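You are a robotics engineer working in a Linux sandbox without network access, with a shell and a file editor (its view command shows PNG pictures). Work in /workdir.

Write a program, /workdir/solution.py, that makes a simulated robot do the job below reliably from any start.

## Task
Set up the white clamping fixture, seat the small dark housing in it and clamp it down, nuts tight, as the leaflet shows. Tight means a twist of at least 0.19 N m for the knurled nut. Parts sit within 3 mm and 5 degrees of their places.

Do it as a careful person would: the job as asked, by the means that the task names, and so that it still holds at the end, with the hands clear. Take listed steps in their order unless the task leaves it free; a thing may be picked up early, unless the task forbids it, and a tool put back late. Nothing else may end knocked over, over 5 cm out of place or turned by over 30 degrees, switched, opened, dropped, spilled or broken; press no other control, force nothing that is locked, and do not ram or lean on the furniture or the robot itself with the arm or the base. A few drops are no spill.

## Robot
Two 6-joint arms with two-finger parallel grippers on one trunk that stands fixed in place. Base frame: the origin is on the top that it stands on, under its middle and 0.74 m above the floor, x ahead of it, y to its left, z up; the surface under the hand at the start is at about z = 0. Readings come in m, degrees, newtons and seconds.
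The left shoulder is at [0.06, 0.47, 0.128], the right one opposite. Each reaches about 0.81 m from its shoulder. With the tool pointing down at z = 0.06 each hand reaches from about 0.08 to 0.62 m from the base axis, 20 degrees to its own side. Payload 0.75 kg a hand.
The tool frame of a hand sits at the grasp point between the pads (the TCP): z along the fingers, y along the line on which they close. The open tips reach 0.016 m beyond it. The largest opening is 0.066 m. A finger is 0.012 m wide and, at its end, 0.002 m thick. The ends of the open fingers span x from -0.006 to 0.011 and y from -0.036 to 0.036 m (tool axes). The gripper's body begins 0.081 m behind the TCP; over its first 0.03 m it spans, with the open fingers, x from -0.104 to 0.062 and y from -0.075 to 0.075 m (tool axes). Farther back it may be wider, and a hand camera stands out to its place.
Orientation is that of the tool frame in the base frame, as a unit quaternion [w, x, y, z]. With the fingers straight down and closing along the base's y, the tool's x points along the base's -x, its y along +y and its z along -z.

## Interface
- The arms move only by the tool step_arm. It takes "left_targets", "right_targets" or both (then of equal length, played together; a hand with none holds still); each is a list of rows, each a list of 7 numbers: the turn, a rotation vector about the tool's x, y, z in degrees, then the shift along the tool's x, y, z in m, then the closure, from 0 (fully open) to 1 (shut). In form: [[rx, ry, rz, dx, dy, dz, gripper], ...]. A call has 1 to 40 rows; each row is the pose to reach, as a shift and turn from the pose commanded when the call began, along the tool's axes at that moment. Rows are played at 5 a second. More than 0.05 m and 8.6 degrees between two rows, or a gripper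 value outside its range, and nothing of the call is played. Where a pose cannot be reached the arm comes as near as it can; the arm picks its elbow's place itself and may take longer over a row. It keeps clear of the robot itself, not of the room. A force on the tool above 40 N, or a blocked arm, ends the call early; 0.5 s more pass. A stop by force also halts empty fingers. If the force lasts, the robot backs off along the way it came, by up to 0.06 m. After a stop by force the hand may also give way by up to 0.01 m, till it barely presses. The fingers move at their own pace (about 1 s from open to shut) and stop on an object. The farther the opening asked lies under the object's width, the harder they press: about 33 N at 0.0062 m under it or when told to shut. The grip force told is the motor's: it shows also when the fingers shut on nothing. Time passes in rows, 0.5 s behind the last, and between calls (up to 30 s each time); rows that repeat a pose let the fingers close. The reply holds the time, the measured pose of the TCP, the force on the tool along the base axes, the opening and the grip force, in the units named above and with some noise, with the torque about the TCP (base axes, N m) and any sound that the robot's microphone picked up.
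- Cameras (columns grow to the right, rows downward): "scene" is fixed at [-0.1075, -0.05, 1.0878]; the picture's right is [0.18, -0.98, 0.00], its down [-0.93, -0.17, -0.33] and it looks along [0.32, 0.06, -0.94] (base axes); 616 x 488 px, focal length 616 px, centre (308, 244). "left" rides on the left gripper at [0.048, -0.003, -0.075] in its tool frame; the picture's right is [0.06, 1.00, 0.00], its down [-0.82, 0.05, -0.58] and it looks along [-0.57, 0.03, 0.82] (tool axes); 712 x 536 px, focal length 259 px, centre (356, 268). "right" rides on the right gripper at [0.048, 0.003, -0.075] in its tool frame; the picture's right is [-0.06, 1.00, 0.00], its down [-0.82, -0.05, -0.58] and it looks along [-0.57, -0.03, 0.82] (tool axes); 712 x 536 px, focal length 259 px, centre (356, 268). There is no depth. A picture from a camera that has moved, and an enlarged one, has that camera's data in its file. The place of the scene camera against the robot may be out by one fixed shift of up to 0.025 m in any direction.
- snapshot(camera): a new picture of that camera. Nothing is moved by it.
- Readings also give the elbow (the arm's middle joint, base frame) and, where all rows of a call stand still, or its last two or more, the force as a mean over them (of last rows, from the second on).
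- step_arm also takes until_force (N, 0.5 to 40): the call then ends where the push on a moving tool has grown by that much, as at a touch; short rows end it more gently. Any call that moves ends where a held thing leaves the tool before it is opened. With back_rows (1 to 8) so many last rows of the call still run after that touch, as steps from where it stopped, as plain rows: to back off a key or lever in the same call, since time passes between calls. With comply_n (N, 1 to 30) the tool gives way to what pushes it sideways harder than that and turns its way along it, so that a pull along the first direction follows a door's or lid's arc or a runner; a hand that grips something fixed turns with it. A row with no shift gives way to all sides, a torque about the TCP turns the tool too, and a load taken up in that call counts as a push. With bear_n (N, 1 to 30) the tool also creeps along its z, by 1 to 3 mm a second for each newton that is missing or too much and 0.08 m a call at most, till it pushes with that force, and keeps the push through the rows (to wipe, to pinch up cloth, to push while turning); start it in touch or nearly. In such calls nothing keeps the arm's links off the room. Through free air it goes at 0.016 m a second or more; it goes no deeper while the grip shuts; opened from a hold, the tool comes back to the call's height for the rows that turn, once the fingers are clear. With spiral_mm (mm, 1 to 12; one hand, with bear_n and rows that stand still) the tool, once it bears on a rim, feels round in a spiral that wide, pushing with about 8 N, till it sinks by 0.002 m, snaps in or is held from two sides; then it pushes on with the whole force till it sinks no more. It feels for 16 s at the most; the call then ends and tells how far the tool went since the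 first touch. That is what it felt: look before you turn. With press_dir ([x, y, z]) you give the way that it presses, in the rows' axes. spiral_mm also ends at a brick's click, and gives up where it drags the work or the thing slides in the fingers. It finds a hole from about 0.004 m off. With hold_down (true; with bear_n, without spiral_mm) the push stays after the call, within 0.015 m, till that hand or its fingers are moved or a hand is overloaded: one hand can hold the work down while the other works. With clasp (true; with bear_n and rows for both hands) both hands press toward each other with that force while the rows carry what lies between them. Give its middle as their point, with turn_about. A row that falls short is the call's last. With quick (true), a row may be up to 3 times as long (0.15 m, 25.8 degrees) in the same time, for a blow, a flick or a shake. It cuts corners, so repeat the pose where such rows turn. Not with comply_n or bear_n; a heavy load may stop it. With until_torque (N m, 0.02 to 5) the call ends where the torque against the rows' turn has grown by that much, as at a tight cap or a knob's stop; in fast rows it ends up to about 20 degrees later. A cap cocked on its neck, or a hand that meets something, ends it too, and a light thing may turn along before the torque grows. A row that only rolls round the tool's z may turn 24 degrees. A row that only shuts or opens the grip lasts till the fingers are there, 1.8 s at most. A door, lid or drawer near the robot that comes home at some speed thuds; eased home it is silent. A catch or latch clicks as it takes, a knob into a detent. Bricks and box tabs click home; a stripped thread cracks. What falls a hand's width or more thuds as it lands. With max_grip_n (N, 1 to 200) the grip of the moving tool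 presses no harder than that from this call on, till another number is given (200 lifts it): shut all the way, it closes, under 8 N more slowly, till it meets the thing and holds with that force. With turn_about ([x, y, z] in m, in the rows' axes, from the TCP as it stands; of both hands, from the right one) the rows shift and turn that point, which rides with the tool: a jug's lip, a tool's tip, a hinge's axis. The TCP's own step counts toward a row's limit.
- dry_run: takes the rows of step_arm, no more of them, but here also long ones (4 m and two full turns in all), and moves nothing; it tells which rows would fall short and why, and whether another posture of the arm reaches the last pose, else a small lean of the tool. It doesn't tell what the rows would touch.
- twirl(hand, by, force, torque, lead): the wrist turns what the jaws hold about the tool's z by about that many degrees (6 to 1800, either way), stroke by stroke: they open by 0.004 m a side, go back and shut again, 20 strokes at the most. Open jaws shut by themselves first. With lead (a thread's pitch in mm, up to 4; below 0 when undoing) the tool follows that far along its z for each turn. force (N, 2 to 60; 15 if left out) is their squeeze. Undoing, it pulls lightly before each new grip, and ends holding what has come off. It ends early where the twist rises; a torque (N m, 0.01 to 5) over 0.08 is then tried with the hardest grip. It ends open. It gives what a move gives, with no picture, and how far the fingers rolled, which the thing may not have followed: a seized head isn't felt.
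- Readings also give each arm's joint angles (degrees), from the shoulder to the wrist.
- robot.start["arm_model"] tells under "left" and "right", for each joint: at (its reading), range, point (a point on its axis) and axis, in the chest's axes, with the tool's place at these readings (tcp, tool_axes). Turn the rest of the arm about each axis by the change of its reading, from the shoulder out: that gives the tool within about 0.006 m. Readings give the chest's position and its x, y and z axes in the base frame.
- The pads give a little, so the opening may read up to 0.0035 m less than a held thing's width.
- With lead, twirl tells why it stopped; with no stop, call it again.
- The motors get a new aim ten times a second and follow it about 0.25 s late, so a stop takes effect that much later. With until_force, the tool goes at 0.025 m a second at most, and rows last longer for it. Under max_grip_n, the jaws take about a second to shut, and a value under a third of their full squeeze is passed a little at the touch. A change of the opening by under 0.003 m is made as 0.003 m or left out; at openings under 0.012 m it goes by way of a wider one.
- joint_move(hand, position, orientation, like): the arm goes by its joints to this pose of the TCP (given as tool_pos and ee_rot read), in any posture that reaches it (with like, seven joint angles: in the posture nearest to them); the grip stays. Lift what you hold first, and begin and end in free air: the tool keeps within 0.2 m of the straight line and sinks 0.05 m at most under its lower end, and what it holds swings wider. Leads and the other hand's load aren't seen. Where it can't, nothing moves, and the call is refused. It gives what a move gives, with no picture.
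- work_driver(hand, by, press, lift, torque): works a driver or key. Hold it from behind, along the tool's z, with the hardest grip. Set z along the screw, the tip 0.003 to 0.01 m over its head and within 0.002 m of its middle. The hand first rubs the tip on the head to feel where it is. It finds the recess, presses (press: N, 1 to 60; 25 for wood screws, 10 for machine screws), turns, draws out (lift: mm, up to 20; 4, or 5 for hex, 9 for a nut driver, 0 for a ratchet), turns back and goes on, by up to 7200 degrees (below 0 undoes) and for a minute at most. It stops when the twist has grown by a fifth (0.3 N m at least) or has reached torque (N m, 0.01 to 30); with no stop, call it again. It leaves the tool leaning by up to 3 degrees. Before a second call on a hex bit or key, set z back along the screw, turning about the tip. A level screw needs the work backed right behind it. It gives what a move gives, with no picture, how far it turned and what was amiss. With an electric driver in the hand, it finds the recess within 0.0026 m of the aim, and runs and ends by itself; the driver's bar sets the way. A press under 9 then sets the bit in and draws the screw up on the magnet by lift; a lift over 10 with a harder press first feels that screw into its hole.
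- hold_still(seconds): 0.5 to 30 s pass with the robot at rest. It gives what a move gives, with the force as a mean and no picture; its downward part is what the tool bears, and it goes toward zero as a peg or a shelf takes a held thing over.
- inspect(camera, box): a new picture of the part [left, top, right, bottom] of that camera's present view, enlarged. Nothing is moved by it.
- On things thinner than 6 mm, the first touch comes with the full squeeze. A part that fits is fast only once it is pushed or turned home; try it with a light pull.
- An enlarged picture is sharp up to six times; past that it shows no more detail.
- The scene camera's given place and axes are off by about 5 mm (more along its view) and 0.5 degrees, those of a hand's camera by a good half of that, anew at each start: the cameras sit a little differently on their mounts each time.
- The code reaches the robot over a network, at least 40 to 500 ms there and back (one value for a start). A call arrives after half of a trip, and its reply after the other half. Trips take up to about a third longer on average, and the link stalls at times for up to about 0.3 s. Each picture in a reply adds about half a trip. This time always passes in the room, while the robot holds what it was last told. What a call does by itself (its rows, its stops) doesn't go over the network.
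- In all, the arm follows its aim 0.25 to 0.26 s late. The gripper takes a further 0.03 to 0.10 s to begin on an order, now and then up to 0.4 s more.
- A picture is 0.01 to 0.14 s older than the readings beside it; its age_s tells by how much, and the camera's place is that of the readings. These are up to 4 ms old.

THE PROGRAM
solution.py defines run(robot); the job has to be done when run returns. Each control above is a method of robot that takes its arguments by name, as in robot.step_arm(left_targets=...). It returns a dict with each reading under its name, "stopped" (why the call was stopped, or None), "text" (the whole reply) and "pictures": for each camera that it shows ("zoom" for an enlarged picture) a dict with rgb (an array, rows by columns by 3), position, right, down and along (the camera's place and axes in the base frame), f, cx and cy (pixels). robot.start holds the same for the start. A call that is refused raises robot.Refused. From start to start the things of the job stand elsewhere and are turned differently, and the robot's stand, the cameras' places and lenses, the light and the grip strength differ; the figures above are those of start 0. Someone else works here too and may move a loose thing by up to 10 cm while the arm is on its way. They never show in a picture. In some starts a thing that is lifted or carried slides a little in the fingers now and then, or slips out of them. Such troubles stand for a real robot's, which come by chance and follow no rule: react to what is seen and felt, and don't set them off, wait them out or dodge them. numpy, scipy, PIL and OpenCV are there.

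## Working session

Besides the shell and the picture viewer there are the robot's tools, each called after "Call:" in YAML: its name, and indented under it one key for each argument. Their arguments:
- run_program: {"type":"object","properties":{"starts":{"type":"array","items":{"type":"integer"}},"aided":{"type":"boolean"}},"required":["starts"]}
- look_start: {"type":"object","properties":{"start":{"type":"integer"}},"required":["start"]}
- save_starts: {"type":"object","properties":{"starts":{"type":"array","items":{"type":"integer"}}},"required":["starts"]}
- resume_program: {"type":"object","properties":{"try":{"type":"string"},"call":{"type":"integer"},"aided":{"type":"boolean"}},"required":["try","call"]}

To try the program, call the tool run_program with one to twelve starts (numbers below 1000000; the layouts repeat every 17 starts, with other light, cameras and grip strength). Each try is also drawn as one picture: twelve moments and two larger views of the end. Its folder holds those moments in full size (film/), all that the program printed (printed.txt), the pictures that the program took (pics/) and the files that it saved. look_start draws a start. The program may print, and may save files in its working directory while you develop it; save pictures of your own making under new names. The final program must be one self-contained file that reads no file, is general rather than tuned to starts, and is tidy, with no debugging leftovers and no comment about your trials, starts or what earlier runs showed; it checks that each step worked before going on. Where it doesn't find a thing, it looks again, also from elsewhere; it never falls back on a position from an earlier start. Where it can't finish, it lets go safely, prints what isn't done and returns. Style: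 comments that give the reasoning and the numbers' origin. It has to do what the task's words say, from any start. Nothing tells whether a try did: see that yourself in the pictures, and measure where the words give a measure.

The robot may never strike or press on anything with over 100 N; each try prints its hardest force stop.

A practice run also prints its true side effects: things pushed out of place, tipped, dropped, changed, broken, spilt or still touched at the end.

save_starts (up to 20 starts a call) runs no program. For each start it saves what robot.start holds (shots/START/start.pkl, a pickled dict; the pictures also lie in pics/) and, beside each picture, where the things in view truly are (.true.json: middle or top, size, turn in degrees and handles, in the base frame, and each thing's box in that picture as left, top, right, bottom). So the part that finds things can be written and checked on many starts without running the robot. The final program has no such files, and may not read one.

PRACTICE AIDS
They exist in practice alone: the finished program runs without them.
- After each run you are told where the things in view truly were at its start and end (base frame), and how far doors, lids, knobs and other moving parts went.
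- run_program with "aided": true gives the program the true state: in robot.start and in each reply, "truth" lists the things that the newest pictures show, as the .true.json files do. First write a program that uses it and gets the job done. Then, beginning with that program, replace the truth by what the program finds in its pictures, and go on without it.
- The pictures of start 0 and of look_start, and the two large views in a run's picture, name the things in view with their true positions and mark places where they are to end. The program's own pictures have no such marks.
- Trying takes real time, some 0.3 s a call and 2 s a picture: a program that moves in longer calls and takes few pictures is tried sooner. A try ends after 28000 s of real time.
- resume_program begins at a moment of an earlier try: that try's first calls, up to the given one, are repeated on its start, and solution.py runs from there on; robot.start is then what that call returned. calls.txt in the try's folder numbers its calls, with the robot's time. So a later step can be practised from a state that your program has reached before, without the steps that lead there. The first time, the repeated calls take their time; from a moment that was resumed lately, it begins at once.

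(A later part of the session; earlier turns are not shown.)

```bash
cd /workdir; ls; wc -l src/*.py; ls dev; cat dev/build.sh; cat dev/harness.py
```

```text
dev
old
pics
runs
shots
solution.py
src
start0
tmp
  151 src/a_geometry.py
  221 src/b_fit.py
  159 src/c_things.py
  266 src/d_arm.py
  102 src/e_room.py
  190 src/f_see.py
  141 src/g_bench.py
  181 src/h_plan.py
  417 src/i_job.py
 1828 total
base0.py
build.sh
bundle.py
cal1.py
cal2.py
closeups.py
dry1.py
e1.py
e2.py
e3.py
e4.py
e5.py
e6.py
ed.py
exp1.py
exp2.py
fing1.py
fing2.py
fing3.py
fing4.py
fit0.py
fixfit.py
geofit.py
geofit2.py
given.py
hand1.py
harness.py
kerr.py
kfit.py
kin0.py
lag.py
lag2.py
lib.py
meas1.py
meas2.py
meas3.py
meas4.py
meas5.py
p1.py
p2.py
pics.py
ramp.py
servo.py
show.py
stage1.py
t1.py
t10.py
t11.py
t12.py
t13.py
t14.py
t15.py
t16.py
t17.py
t18.py
t19.py
t2.py
t20.py
t21.py
t22.py
t23.py
t3.py
t4.py
t5.py
t6.py
t7.py
t8.py
t9.py
trace.py
util.py
x1.py
x2.py
x3.py
#!/bin/bash
cd /workdir; cat src/*.py dev/harness.py "$@" > solution.py; python -c "import ast;ast.parse(open('solution.py').read())"


# ---- dev harness (not part of the final program)
import pickle, time, traceback, io
LOG=[]
def note(kind_,**k): LOG.append(('note:'+kind_,k,{'pictures':{}}))
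def _strip(r):
    r=dict(r); P={}
    for c,p in r.get('pictures',{}).items():
        p=dict(p); p['png']=cv2.imencode('.png',np.asarray(p.pop('rgb'))[:,:,::-1],[cv2.IMWRITE_PNG_COMPRESSION,1])[1]; P[c]=p
    r['pictures']=P; return r
_f=open('log.pk','wb')
def _dump():
    while LOG: pickle.dump(LOG.pop(0),_f)
    _f.flush()
_call=Link.call
NCALL=[0]; FIRST=[True]
def _logged(self,name,**a):
    if FIRST[0]: LOG.append(('start',{},_strip(self.robot.start))); FIRST[0]=False
    r=_call(self,name,**a); NCALL[0]+=1; s=_strip(r); s['n']=NCALL[0]; LOG.append((name,a,s)); _dump(); return r
Link.call=_logged
_print=print
def print(*a,**k): note('print',text=' '.join(map(str,a))); _print(f'[{NCALL[0]}]',*a,**k)
class _P(pickle.Pickler):
    def persistent_id(self,o):
        if isinstance(o,Kind): return ('kind',o.name)
        if isinstance(o,Seat): return ('seat',SEATS.index(o))
        if isinstance(o,Link): return ('link',0)
        if isinstance(o,type) and o.__name__ in ('Job','Bench','Arm','Part'): return ('class',o.__name__)
    def reducer_override(self,o):
        if type(o).__name__ in ('Job','Bench','Arm','Part'): return (object.__new__,(type(o),),o.__dict__)
        return NotImplemented
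def checkpoint(job,tag):
    note('checkpoint',tag=tag,n=NCALL[0],left=len(job.steps))
    lens=[a.lens for a in job.bench.arms]+[job.bench.scene_lens]
    small=[dict(l,rgb=np.zeros(l['rgb'].shape,np.uint8)) for l in lens]
    job.bench.arms[0].lens,job.bench.arms[1].lens,job.bench.scene_lens=small
    b=io.BytesIO(); _P(b).dump(job); import zlib; open(f'state_{NCALL[0]}.pz','wb').write(zlib.compress(b.getvalue()))
def restore(robot,path):
    import zlib
    link=Link(robot); NCALL[0]=int(path.split('_')[-1][:-3])
    class U(pickle.Unpickler):
        def persistent_load(self,i):
            return {'kind':lambda:[k for k in KINDS if k.name==i[1]][0],'seat':lambda:SEATS[i[1]],'link':lambda:link,'class':lambda:globals()[i[1]]}[i[0]]()
    job=U(io.BytesIO(zlib.decompress(open(path,'rb').read()))).load()
    if 'left_tool_pos' not in link.state: link.call('hold_still',seconds=.5)
    return job
_run=run
def run(robot):
    t=time.process_time()
    try: _run(robot)
    except SystemExit: pass
    except Exception: print(traceback.format_exc()[-900:])
    note('end',cpu=time.process_time()-t); _dump()
```

```bash
cd /workdir; cat src/a_geometry.py src/b_fit.py src/c_things.py
```

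```text
import functools
import itertools

import cv2
import numpy as np
from scipy.optimize import least_squares
from scipy.spatial import ConvexHull

MM = 1e-3
DEG = np.pi / 180
X, Y, Z = np.eye(3)


class Trouble(Exception):
    """A step did not work out; the caller decides whether to try it again."""


# ---------------------------------------------------------------- geometry
# Poses are 4 x 4 matrices. These helpers also take whole stacks of them.

def length(v):
    return np.linalg.norm(v, axis=-1)


def unit(v):
    return np.asarray(v, float) / np.maximum(length(v), 1e-12)[..., None]


def wrap(angle, period=2 * np.pi):
    return (angle + period / 2) % period - period / 2


def rot(axis, angle):
    K = np.cross(np.eye(3), np.asarray(axis, float)[..., None, :])
    angle = np.asarray(angle, float)[..., None, None]
    return np.eye(3) + np.sin(angle) * K + (1 - np.cos(angle)) * K @ K


def rotvec(R):
    if R.ndim > 2:
        return np.array([rotvec(one) for one in R]).reshape(*R.shape[:-1])
    skew = np.array([R[2, 1] - R[1, 2], R[0, 2] - R[2, 0], R[1, 0] - R[0, 1]]) / 2
    sine, cosine = length(skew), (np.trace(R) - 1) / 2
    if sine < 1e-6:
        return skew if cosine > 0 else cv2.Rodrigues(np.array(R))[0].ravel()
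    return skew * np.arctan2(sine, cosine) / sine


def from_quaternion(q):
    return rot(unit(q[1:]), 2 * np.arctan2(length(q[1:]), q[0]))


def to_quaternion(R):
    v = rotvec(R)
    return [float(np.cos(length(v) / 2)), *map(float, unit(v) * np.sin(length(v) / 2))]


def pose(R=np.eye(3), p=(0, 0, 0)):
    T = np.zeros(np.broadcast_shapes(np.shape(R)[:-2], np.shape(p)[:-1]) + (4, 4))
    T[..., :3, :3], T[..., :3, 3], T[..., 3, 3] = R, p, 1
    return T


def axes(T):
    return T[..., :3, :3]


def place(T):
    return T[..., :3, 3]


def inverse(T):
    back = axes(T).swapaxes(-1, -2)
    return pose(back, -(back @ place(T)[..., None])[..., 0])


def apply(T, points):
    points = np.asarray(points, float)
    return points @ axes(T).swapaxes(-1, -2) + (place(T) if points.ndim == 1 else place(T)[..., None, :])


def shifted(T, shift):
    return pose(axes(T), place(T) + shift)


def raised(T, height):
    return shifted(T, np.multiply.outer(height, Z))


def turned(T, R, about):
    return pose(R, about) @ shifted(T, -about)


def difference(A, B):
    """Turn and shift, in the outer frame's axes, that lead from pose B to pose A."""
    return np.concatenate([rotvec(axes(A) @ axes(B).swapaxes(-1, -2)), place(A) - place(B)], -1)


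def nudged(T, change):
    turn = change[..., :3]
    return pose(rot(unit(turn), length(turn)) @ axes(T), place(T) + change[..., 3:])


def heading(T):
    return np.arctan2(T[..., 1, 0], T[..., 0, 0])


def tilt(T):
    return np.arccos(np.clip(T[..., 2, 2], -1, 1))


def apart(A, B):
    """Distance of two poses as seen from above."""
    return length(place(A)[..., :2] - place(B)[..., :2])


def pointing_down(yaw, lean=0.0):
    """Tool axes with the fingers down. The hand camera looks along yaw; lean swings the tips that way."""
    return rot(Z, yaw) @ rot(Y, np.pi - lean)


def pointing(direction, yaw):
    """Tool axes with the fingers along a direction, reached from pointing down by the shortest turn."""
    return rot(unit(np.cross(-Z, direction)), np.arccos(-unit(direction)[2])) @ pointing_down(yaw)


def at_level(outline, z):
    return np.c_[outline, np.full(len(outline), z)]


def ring(radius, z, centre=(0, 0), n=32):
    a = np.arange(n) * 2 * np.pi / n
    return at_level(np.c_[np.cos(a), np.sin(a)] * radius + centre, z)


def rounded_box(half_x, half_y, radius, z, centre=(0, 0)):
    a = (np.arange(4)[:, None] + np.linspace(0, 1, 4)).ravel() * np.pi / 2
    corners = np.repeat([(1, 1), (-1, 1), (-1, -1), (1, -1)], 4, axis=0) * (half_x - radius, half_y - radius)
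    return at_level(corners + radius * np.c_[np.cos(a), np.sin(a)] + centre, z)


def slab(half_x, half_y, radius, zs, centre=(0, 0)):
    return np.vstack([rounded_box(half_x, half_y, radius, z, centre) for z in zs])


def lathe(profile, centre=(0, 0), n=32):
    return np.vstack([ring(r, z, centre, n) for r, z in profile])


def box(xs, ys, zs):
    return np.array(list(itertools.product(xs, ys, zs)), float)

# ---------------------------------------------------------------- shapes and their fit to pictures

class Shape:
    """A rigid thing in its own frame, given in mm.

    solids: (corners of a convex piece, contrast). rims: (closed line, side it is seen from, contrast).
    Contrast says how the edge looks from inside to outside: BRIGHT, DARK, ANY or the thing's own
    COLOUR; an UNSEEN solid only hides and blocks.
    """
    BRIGHT, DARK, ANY, COLOUR, UNSEEN = range(5)

    def __init__(self, solids, rims=(), colour=None):
        self.solids = [(corners * MM, contrast) for corners, contrast in solids]
        self.rims = [(line * MM, np.array(side, float), contrast) for line, side, contrast in rims]
        self.faces = [np.unique(ConvexHull(corners).equations.round(7), axis=0) for corners, _ in self.solids]
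        self.corners = np.vstack([corners for corners, _ in self.solids])
        self.colour = colour

    def skin(self):
        """Points all over the surface, some 6 mm apart."""
        points = []
        for corners, _ in self.solids:
            for triangle in corners[ConvexHull(corners).simplices]:
                n = 1 + int(length(triangle - np.roll(triangle, 1, 0)).max() / (4 * MM))
                points.append(np.array([(i, j, n - i - j) for i in range(n + 1) for j in range(n + 1 - i)]) @ triangle / n)
        points = np.vstack(points)
        return points[np.unique(np.rint(points / (6 * MM)), axis=0, return_index=True)[1]]

    def hides(self, points, eye, margin=-0.3 * MM):
        """Which lines of sight from the points to the eye (own frame) pass through a solid."""
        hidden = np.zeros(len(points), bool)
        way = eye - points
        for faces in self.faces:
            slope = way @ faces[:, :3].T
            with np.errstate(divide='ignore', invalid='ignore'):
                reach = (margin - points @ faces[:, :3].T - faces[:, 3]) / slope
            hidden |= np.where(slope < 0, reach, 0).max(1) < np.where(slope >= 0, reach, 1).min(1, initial=1)
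        return hidden

    def outlines(self, view, T):
        """The closed lines that the camera can see: number, points, pixels and contrast."""
        for number, (corners, contrast) in enumerate(self.solids):
            pixels, depth = view.project(apply(T, corners))
            if contrast != Shape.UNSEEN and depth.min() > 0.01:
                order = cv2.convexHull(pixels.astype(np.float32), returnPoints=False)[:, 0]
                yield number, corners[order], pixels[order], contrast
        eye = apply(inverse(T), view.eye)
        for number, (line, side, contrast) in enumerate(self.rims, len(self.solids)):
            pixels, depth = view.project(apply(T, line))
            if depth.min() > 0.01 and (eye - line[0]) @ side > 0:
                way = 1 if cv2.contourArea(pixels.astype(np.float32), oriented=True) > 0 else -1
                yield number, line[::way], pixels[::way], contrast

    def edge_points(self, view, T, spacing):
        """Visible points on the edges: place (own frame), pixel, outward normal in the picture, contrast, line's number."""
        found = [(np.zeros((0, 3)), np.zeros((0, 2)), np.zeros((0, 2), int))]
        for number, line, pixels, contrast in self.outlines(view, T):
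            sides = np.roll(pixels, -1, 0) - pixels
            lengths = np.linalg.norm(sides, axis=1) + 1e-9
            run = np.r_[0, np.cumsum(lengths)]
            count = int(np.clip(run[-1] / spacing, 12, 1500))
            at = (np.arange(count) + 0.5) * run[-1] / count
            k = np.searchsorted(run, at) - 1
            share = ((at - run[k]) / lengths[k])[:, None]
            found.append((line[k] + share * (np.roll(line, -1, 0) - line)[k],
                          np.c_[sides[k, 1], -sides[k, 0]] / lengths[k, None], np.tile((contrast, number), (count, 1))))
        points, normals, labels = map(np.concatenate, zip(*found))
        pixels, _ = view.project(apply(T, points))
        keep = view.shows(pixels)
        keep[keep] = ~self.hides(points[keep], apply(inverse(T), view.eye))
        return points[keep], pixels[keep], normals[keep], *labels[keep].T

    def silhouette(self, view, T):
        mask = np.zeros(view.size[::-1], np.uint8)
        for corners, _ in self.solids:
            pixels, depth = view.project(apply(T, corners))
            if (depth > 0.01).sum() >= 3:
                hull = cv2.convexHull(np.clip(pixels[depth > 0.01], -1e4, 1e4).astype(np.float32))
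                cv2.fillConvexPoly(mask, np.round(hull * 16).astype(np.int32), 1, shift=4)
        return mask


class View:
    """A picture with the pose of its camera (x right, y down, z along the view)."""

    # Each colour as a test on log(red / green) and log(blue / green), counted from the mat's own values,
    # which cancels the camera's colour cast. Above zero is that colour.
    COLOURS = {'blue': lambda r, b: b - 0.45,
               'amber': lambda r, b: np.minimum(-b - 0.25, r),
               'red': lambda r, b: np.minimum(r - 0.85, b + 0.4),
               'mat': lambda r, b: 3 * (0.14 - np.hypot(r, b))}

    def __init__(self, picture, T, mat=(0, 0)):
        self.mat = mat
        self.rgb = np.asarray(picture['rgb'])
        self.smooth = cv2.GaussianBlur(self.rgb.astype(np.float32), (0, 0), 0.6)
        self.size = self.rgb.shape[1::-1]
        self.f = picture['f']
        self.centre = np.array([picture['cx'], picture['cy']]) - 0.5  # arrays count from a pixel's middle
        self.T = T
        self.blind = np.zeros(self.rgb.shape[:2], np.uint8)
        self.colours = {}

    @property
    def eye(self):
        return self.T[:3, 3]

    def chroma(self):
        logs = np.log(self.smooth + 4)  # the 4 keeps the grain of black areas from looking coloured
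        return logs[..., 0] - logs[..., 1] - self.mat[0], logs[..., 2] - logs[..., 1] - self.mat[1]

    def colour(self, name):
        """From 0 to 1, how surely each pixel has this colour."""
        if name not in self.colours:
            self.colours[name] = np.clip(0.5 + 3 * self.COLOURS[name](*self.chroma()), 0, 1).astype(np.float32)
        return self.colours[name]

    def project(self, points):
        local = (np.atleast_2d(points) - self.eye) @ self.T[:3, :3]
        return self.centre + self.f * local[:, :2] / np.maximum(local[:, 2:], 1e-3), local[:, 2]

    def pixels_for(self, sizes, point):
        """How many pixels these sizes (mm) take up at a point; at least two."""
        return np.maximum(2, np.rint(np.array(sizes) * MM * self.f / max(self.project(point)[1][0], 0.03))).astype(int)

    def window(self, point, width):
        """The box to enlarge so that this width round a point is seen; the pictures stay sharp up to six times."""
        (middle,), (depth,) = self.project(point)
        half = np.array(self.size) / 2 * np.clip(width * self.f / max(depth, 0.03) / self.size[1], 1 / 6, 1)
        middle = np.clip(middle, half, self.size - half)
        return [*(middle - half), *(middle + half)]

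    def on_level(self, pixels, z):
        """Where the lines of sight through the pixels meet the level z."""
        flat = (np.atleast_2d(pixels) - self.centre) / self.f
        rays = np.c_[flat, np.ones(len(flat))] @ self.T[:3, :3].T
        return self.eye + rays * (z - self.eye[2]) / np.minimum(rays[:, 2:], -1e-3)

    def shows(self, pixels):
        inside = np.all((pixels > 3) & (pixels < np.array(self.size) - 4), axis=1)
        column, row = np.round(pixels[inside]).astype(int).T
        inside[inside] = self.blind[row, column] == 0
        return inside

    def ignore(self, shape, T, margin=3):
        self.blind |= cv2.dilate(shape.silhouette(self, T), np.ones((2 * int(margin) + 1,) * 2, np.uint8))

    def find_edges(self, pixels, normals, contrasts, colour, reach):
        """For each point, the offset along its normal of the best fitting edge, and its quality (0 to 1)."""
        steps = np.arange(-reach - 2.5, reach + 2.51, 0.5)
        along = np.c_[-normals[:, 1], normals[:, 0]]
        lines = pixels[:, None] + steps[None, :, None] * normals[:, None]

        def profile(image):
            return sum(cv2.remap(image, (lines + k * along[:, None]).astype(np.float32), None, cv2.INTER_LINEAR,
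                                 borderMode=cv2.BORDER_REPLICATE) for k in (-1, 0, 1)) / 3

        values = profile(self.smooth)
        change = values[:, 4:-2] - values[:, 2:-4]
        slope = np.linalg.norm(change, axis=2)
        inner = slope[:, 1:-1]
        falls = change.sum(2)[:, 1:-1] < 0
        kind = contrasts[:, None]
        # A slope of 20 grey levels a pixel is well above the grain; stronger edges count little more.
        quality = inner / (inner + 10) * np.where(kind == Shape.BRIGHT, falls, np.where(kind == Shape.DARK, ~falls, 1))
        if colour:
            own = profile(self.colour(colour))
            fits = np.where(kind == Shape.COLOUR, own[:, :-8] - own[:, 8:], 1)
            quality = quality * np.clip(0.25 + 1.5 * fits, 0.1, 1)
        quality = quality * ((inner > slope[:, :-2]) & (inner >= slope[:, 2:]))
        offsets = steps[4:-4]
        best = (quality * np.exp(-0.3 * (offsets / reach) ** 2)).argmax(1)
        rows = np.arange(len(pixels))
        before, peak, after = (slope[rows, best + k] for k in range(3))
        fine = np.clip(0.5 * (before - after) / np.minimum(before - 2 * peak + after, -1e-6), -1, 1)
        return offsets[best] + 0.5 * fine, quality[rows, best]


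class Fit:
    """A fitted pose, the share of the outline that the pictures confirm, and the pose's information matrix."""

    def __init__(self, T, support=0.0, points=0, information=None):
        self.T, self.support, self.points, self.information = T, support, points, information


def fit_shape(shape, view, guess, spread, reaches, expected=None):
    """Moves the shape till its edges lie on those of the picture.

    spread: how far turn (rad) and shift (m) may differ from the expected pose, axis by axis, or a covariance.
    reaches: how many pixels to search to either side, round by round.
    By the light, a chamfer shows as part of a thing or of its surroundings. So each closed line may also swell
    or shrink by some 0.3 mm, which would otherwise be taken for a change of distance.
    """
    T = guess
    expected = guess if expected is None else expected
    spread = np.asarray(spread, float)
    swell = np.zeros(len(shape.solids) + len(shape.rims))
    stiffness = np.eye(6 + len(swell)) / (0.1 * MM) ** 2
    stiffness[:6, :6] = np.linalg.inv(spread) if spread.ndim == 2 else np.diag(spread ** -2.0)
    for reach in reaches:
        points, pixels, normals, contrasts, lines = shape.edge_points(view, T, 4)
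        if len(points) < 10:
            return Fit(T)
        points = apply(T, points)
        local = (points - view.eye) @ view.T[:3, :3]
        scale = view.f / local[:, 2:]
        pull = np.c_[normals, -(normals * local[:, :2]).sum(1) / local[:, 2]] * scale @ view.T[:3, :3].T
        J = np.c_[np.cross(points - T[:3, 3], pull), pull, np.eye(len(swell))[lines] * scale]
        offsets, quality = view.find_edges(pixels + normals * scale * swell[lines, None], normals, contrasts, shape.colour, reach)
        back, change = np.r_[difference(expected, T), -swell], np.zeros(J.shape[1])
        for k in range(7):
            weight = quality ** 2 / (1 + ((offsets - J @ change) / max(reach * 0.7 ** k, reach / 4, 0.6)) ** 2) ** 2
            # Neighbouring points share their errors, so each counts as a measurement good to about a pixel.
            information = J.T @ (J * weight[:, None])
            change = np.linalg.solve(information + stiffness, J.T @ (weight * offsets) + stiffness @ back)
        T, swell = nudged(T, change[:6]), np.clip(swell + change[6:], -0.5 * MM, 0.5 * MM)
    confirmed = (quality > 0.3) & (np.abs(offsets - J @ change) < max(1.0, reach / 2))
    shared = information[:6, 6:] @ np.linalg.solve((information + stiffness)[6:, 6:], information[6:, :6])
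    return Fit(T, confirmed.mean(), len(offsets), information[:6, :6] - shared)


# ---------------------------------------------------------------- the things of the job
# All sizes are in mm and were measured in enlarged pictures of the parts. A part's frame sits in the
# middle of its underside, with x along its length; the fixture's sits on the bench between the studs.

STUDS = [(x, y) for y in (78, -78) for x in (29, -29)]
STUD_TOP, PLATE_TOP, BLOCK_TOP = 173, 20, 89
CUP_HOLE = (-8, -8.3)
NOSE = (5.5, -8.2)
TIP = np.array([3.5, 0, 16]) * MM  # midway between the fingertips, in the tool's frame


def fixture_shape():
    solids = [(slab(70, 175, 8, (0, PLATE_TOP - 0.6), (0, -49)), Shape.UNSEEN)]
    solids += [(lathe([(3.5, PLATE_TOP), (3.5, PLATE_TOP + 3)], bolt, 12), Shape.DARK)
               for bolt in itertools.product((-58, 58), (-212, 114))]
    solids += [(box((-40, 40), (y - 9, y + 9), (PLATE_TOP, BLOCK_TOP)), Shape.ANY) for y in (-78, 78)]
    for stud in STUDS:
        solids += [(lathe([(3.8, BLOCK_TOP), (3.8, 155.5)], stud, 16), Shape.ANY),
                   (lathe([(4, 155), (4, 170.5), (3, STUD_TOP)], stud, 16), Shape.ANY)]
    return Shape(solids, [(rounded_box(70, 175, 8, PLATE_TOP, (0, -49)), Z, Shape.BRIGHT),
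                          (ring(10.1, PLATE_TOP - 0.6, CUP_HOLE), Z, Shape.DARK),
                          (ring(20.8, PLATE_TOP - 0.6, (-5.3, -168.6)), Z, Shape.DARK)])


def strap_shape(thickness, colour, *extra):
    """A 78 x 14 mm strap with two stud holes; seen from either face."""
    holes = [(ring(4.9, z, (x, 0)), side, Shape.ANY) for x in (-29, 29) for z, side in ((thickness, Z), (0, -Z))]
    return Shape([(slab(38.75, 6.75, 2, (0, thickness)), Shape.COLOUR), *extra], holes, colour)


def saddle_shape():
    horn = np.array([(x, y, z) for x, z in ((0, 6), (18, 24), (21, 24), (21, 6)) for y in (-7, 7)], float)
    return strap_shape(6, 'blue', (horn, Shape.COLOUR), (horn * (-1, 1, 1), Shape.COLOUR))


FLANGE = np.array([(-21.5, 50.8), (-5.5, 50.8), (1.5, 49.2), (36.5, 32.6), (40.3, 29), (45.2, 18.5), (46.3, 13),
                   (46.3, -14), (44.8, -19.5), (40, -29.5), (36.8, -32.3), (2, -50), (-3, -51), (-21, -51),
                   (-25.5, -49.7), (-44.2, -30.5), (-49.3, -18.5), (-50.7, -12), (-50.7, 11), (-49.2, 17.5),
                   (-42.8, 32), (-39.8, 36), (-26.5, 49)])
OPENING = np.array([(-18, 43), (-6, 43), (-1.5, 41.8), (31.5, 26.3), (34.3, 23.5), (37.3, 16.8), (38.2, 12),
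                    (38.2, -12.5), (37.2, -17), (34.6, -23), (32, -25.5), (0, -42), (-4, -43.1), (-18.5, -43.1),
                    (-22, -42), (-37, -26), (-41.6, -17), (-42.8, -11), (-42.8, 11), (-41.8, 15.5), (-36.5, 27),
                    (-34, 30.3), (-22, 41.8)])


def housing_shape():
    """Black on the whole, so only the bright machined flange and its two lugs count as edges."""
    long_lug = np.array([(-50.7, -7.5), (-60, -7.3), (-70, -3.3), (-72.2, 0), (-70, 3.2), (-60, 7.1), (-50.7, 7.4)])
    short_lug = np.array([(46.3, 7.5), (55.7, 7.4), (61.6, 5.3), (63.6, 0), (61.6, -5.1), (55.7, -7.1), (46.3, -7.4)])
    outline = np.vstack([FLANGE[:7], short_lug, FLANGE[7:18], long_lug, FLANGE[18:]])
    bowl = np.vstack([at_level(FLANGE, 119.6), at_level(0.95 * FLANGE, 85), ring(24, 45, NOSE, 12)])
    tubes = lathe([(19, -84), (19, 84)], n=12)[:, [2, 1, 0]] + (0, 0, 100)
    solids = [bowl, tubes, lathe([(20, 0), (22, 45)], NOSE, 12)]
    return Shape([(solid, Shape.UNSEEN) for solid in solids],
                 [(at_level(outline, 120), Z, Shape.BRIGHT), (at_level(OPENING, 120), Z, Shape.DARK)])


def finger_shape(gap):
    """Both fingers in the tool frame: a wedge that thins to the tip, and the bow at its root."""
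    wedge = np.array([(8.5, 0, 16), (-1.5, 0, 16), (8.5, 1.5, 16), (-1.5, 1.5, 16),
                      (21.7, 4.3, -41), (22.5, 17.6, -40), (-18.9, 2.5, -58), (-18.9, 22, -58)])
    bow = np.array([(x, y, z) for x, z in ((22, -41), (27.5, -46), (28.5, -53), (26, -80), (-20, -80), (-20, -56))
                    for y in (2.5, 28)])
    return Shape([((solid + (0, gap / MM / 2, 0)) * (1, side, 1), contrast)
                  for solid, contrast in ((wedge, Shape.DARK), (bow, Shape.UNSEEN)) for side in (1, -1)])


LOW = 0.045  # the housing's bowl spreads out above this height; all other parts are lower


class Kind:
    """A kind of part.

    width: across the grip. tips: height of the fingertips over its underside. symmetry: how many turns about
    its upright axis look alike. sure: the share of its outline that a picture has to confirm.
    """

    def __init__(self, name, count, shape, width, tips, symmetry, sure):
        self.name, self.count, self.shape, self.sure = name, count, shape, sure
        self.width, self.tips = width * MM, tips * MM
        self.gap = min(self.width + (22 if symmetry == 1 else 14) * MM, 0.066)  # of the fingers on their way down
        self.size = 2 * length(shape.corners[:, :2]).max()
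        self.foot = length(shape.corners[shape.corners[:, 2] <= LOW, :2]).max()
        self.height = shape.corners[:, 2].max()
        self.round = symmetry > 2
        self.turns = pose(rot(Z, np.arange(symmetry) * 2 * np.pi / symmetry))


ROUND = 24  # a round part is tried in steps of 15 degrees
CUP = Kind('locating cup', 1, Shape([(lathe([(26.8, 10), (26.8, 28.6)]), Shape.UNSEEN), (lathe([(9.8, 0), (9.8, 10)]), Shape.UNSEEN)],
                                    [(ring(26.6, 29), Z, Shape.ANY), (ring(22.2, 29), Z, Shape.ANY)]), 54, 16, ROUND, 0.6)
PAD = Kind('nose pad', 1, Shape([(lathe([(19.5, 0), (19.5, 3)]), Shape.COLOUR)], [(ring(5.7, 3), Z, Shape.ANY)], 'red'), 39, 0, ROUND, 0.4)
PACKING = Kind('packing piece', 2, strap_shape(6, 'amber'), 14, 0, 2, 0.45)
SADDLE = Kind('vee saddle', 2, saddle_shape(), 14, 0, 2, 0.45)
HOUSING = Kind('housing', 1, housing_shape(), 8, 104, 1, 0.6)
BAR = Kind('clamp bar', 2, strap_shape(12, 'amber'), 14, 4.5, 2, 0.45)
WASHER = Kind('thick washer', 4, Shape([(lathe([(11, 0), (11, 4.5), (10.5, 5)]), Shape.UNSEEN)],
                                       [(ring(10.6, 5), Z, Shape.ANY), (ring(4.7, 4.9), Z, Shape.ANY)]), 22, 0, ROUND, 0.8)
NUT = Kind('knurled nut', 4, Shape([(lathe([(12.9, 4), (12.9, 18.3), (12.4, 19)]), Shape.ANY), (lathe([(9, 0), (9, 4)]), Shape.UNSEEN)],
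                                   [(ring(12.4, 19), Z, Shape.ANY), (ring(4.6, 18.8), Z, Shape.ANY)]), 25.5, 3, ROUND, 0.62)
KINDS = CUP, PAD, PACKING, SADDLE, HOUSING, BAR, WASHER, NUT
STRAPS = PACKING, SADDLE, BAR

FIXTURE = fixture_shape()
# What is fixed round the fixture, in its frame: the pad's rack with its pedestal, the packing pieces' rack, the
# walls behind and to the left, and the next station with its own parts and leaflet.
NEXT_STATION = -330
STATION = Shape([(solid, Shape.UNSEEN) for solid in (
    box((45, 115), (157, 289), (0, 12)), lathe([(15, 0), (15, 22)], (80, 257), 12), box((-45, 0), (172, 262), (0, 8)),
    box((365, 500), (-1200, 1100), (0, 900)), box((-700, 500), (995, 1100), (0, 900)),
    box((-48, 72), (-390, -335), (0, 65)), box((-150, 60), (-1200, -420), (0, 60)), box((60, 160), (-1200, -435), (0, 130)),
    np.array([(x, y, z) for x, z in ((140, 0), (290, 270), (365, 0)) for y in (-1200, -455)], float))])
# The leaflet is an A3 board that leans back by 30 degrees on a stand; its frame sits in the middle of its foot.
LEAFLET = Shape([(np.array([(x + back, y, z) for x, z in ((0, 5), (150, 265)) for back in (0, 2) for y in (-212, 212)], float),
                  Shape.BRIGHT), (np.array([(x, y, z) for x, z in ((4, 0), (154, 260), (200, 0)) for y in (-205, 205)], float),
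                                  Shape.UNSEEN)])
# The robot's own pole, which leans back, and the feet of its arms, in the base frame.
STAND = Shape([(solid, Shape.UNSEEN) for solid in (
    lathe([(44, 0), (44, 12), (28, 40)], n=12), np.vstack([ring(20, 0, n=12), ring(20, 600, (-180, 0), 12)]),
    *[lathe(profile, (60, y), 12) for y in (-470, 470) for profile in ([(108, 0), (108, 15)], [(72, 0), (72, 150)])])])


class Part:
    """One part and where it is. held: its pose in the tool's frame while it is carried."""

    def __init__(self, kind, T, score=1.0):
        self.kind, self.T, self.score = kind, T, score
        self.held = None
        self.doubts = 0  # how often a close look has found nothing here
        self.handicap = {}  # for each arm, what speaks against its taking this part


class Seat:
    """Where a part belongs, in the fixture's frame.

    Heights are those of the part's underside: at the hover it is free of everything, at the entry it meets
    what guides it, and at the release the fingers let go.
    """

    def __init__(self, kind, centre, z, entry, hover=None, release=None, yaw=0):
        self.kind, self.T = kind, pose(rot(Z, yaw * DEG), np.r_[centre, z] * MM)
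        self.entry = (entry - z) * MM
        self.hover = self.entry + 14 * MM if hover is None else (hover - z) * MM
        self.release = 0.5 * MM if release is None else (release - z) * MM


THREAD_START, THREAD_LEAD = 168.3 * MM, 1.25 * MM  # a nut slides this far down its M8 stud without being turned

# In the leaflet's order. The fingers don't fit into the cup, so the pad is let go in its mouth; over a packing
# piece the hand's body would come down on the studs, so it slides the last 4 mm by itself.
SEATS = [Seat(CUP, CUP_HOLE, 11, PLATE_TOP), Seat(PAD, CUP_HOLE, 24.5, 40, release=40),
         *[Seat(PACKING, (0, y), BLOCK_TOP, STUD_TOP, release=BLOCK_TOP + 4) for y in (78, -78)],
         *[Seat(SADDLE, (0, y), 95, STUD_TOP, release=97) for y in (78, -78)],
         Seat(HOUSING, (0.2, -2.8), 27, 39, hover=105, yaw=-90),
         *[Seat(BAR, (0, y), 143.5, STUD_TOP, release=144.5) for y in (78, -78)],
         *[Seat(WASHER, stud, 155.5, STUD_TOP, release=159) for stud in STUDS],
         *[Seat(NUT, stud, 160, STUD_TOP, release=167) for stud in STUDS]]
```

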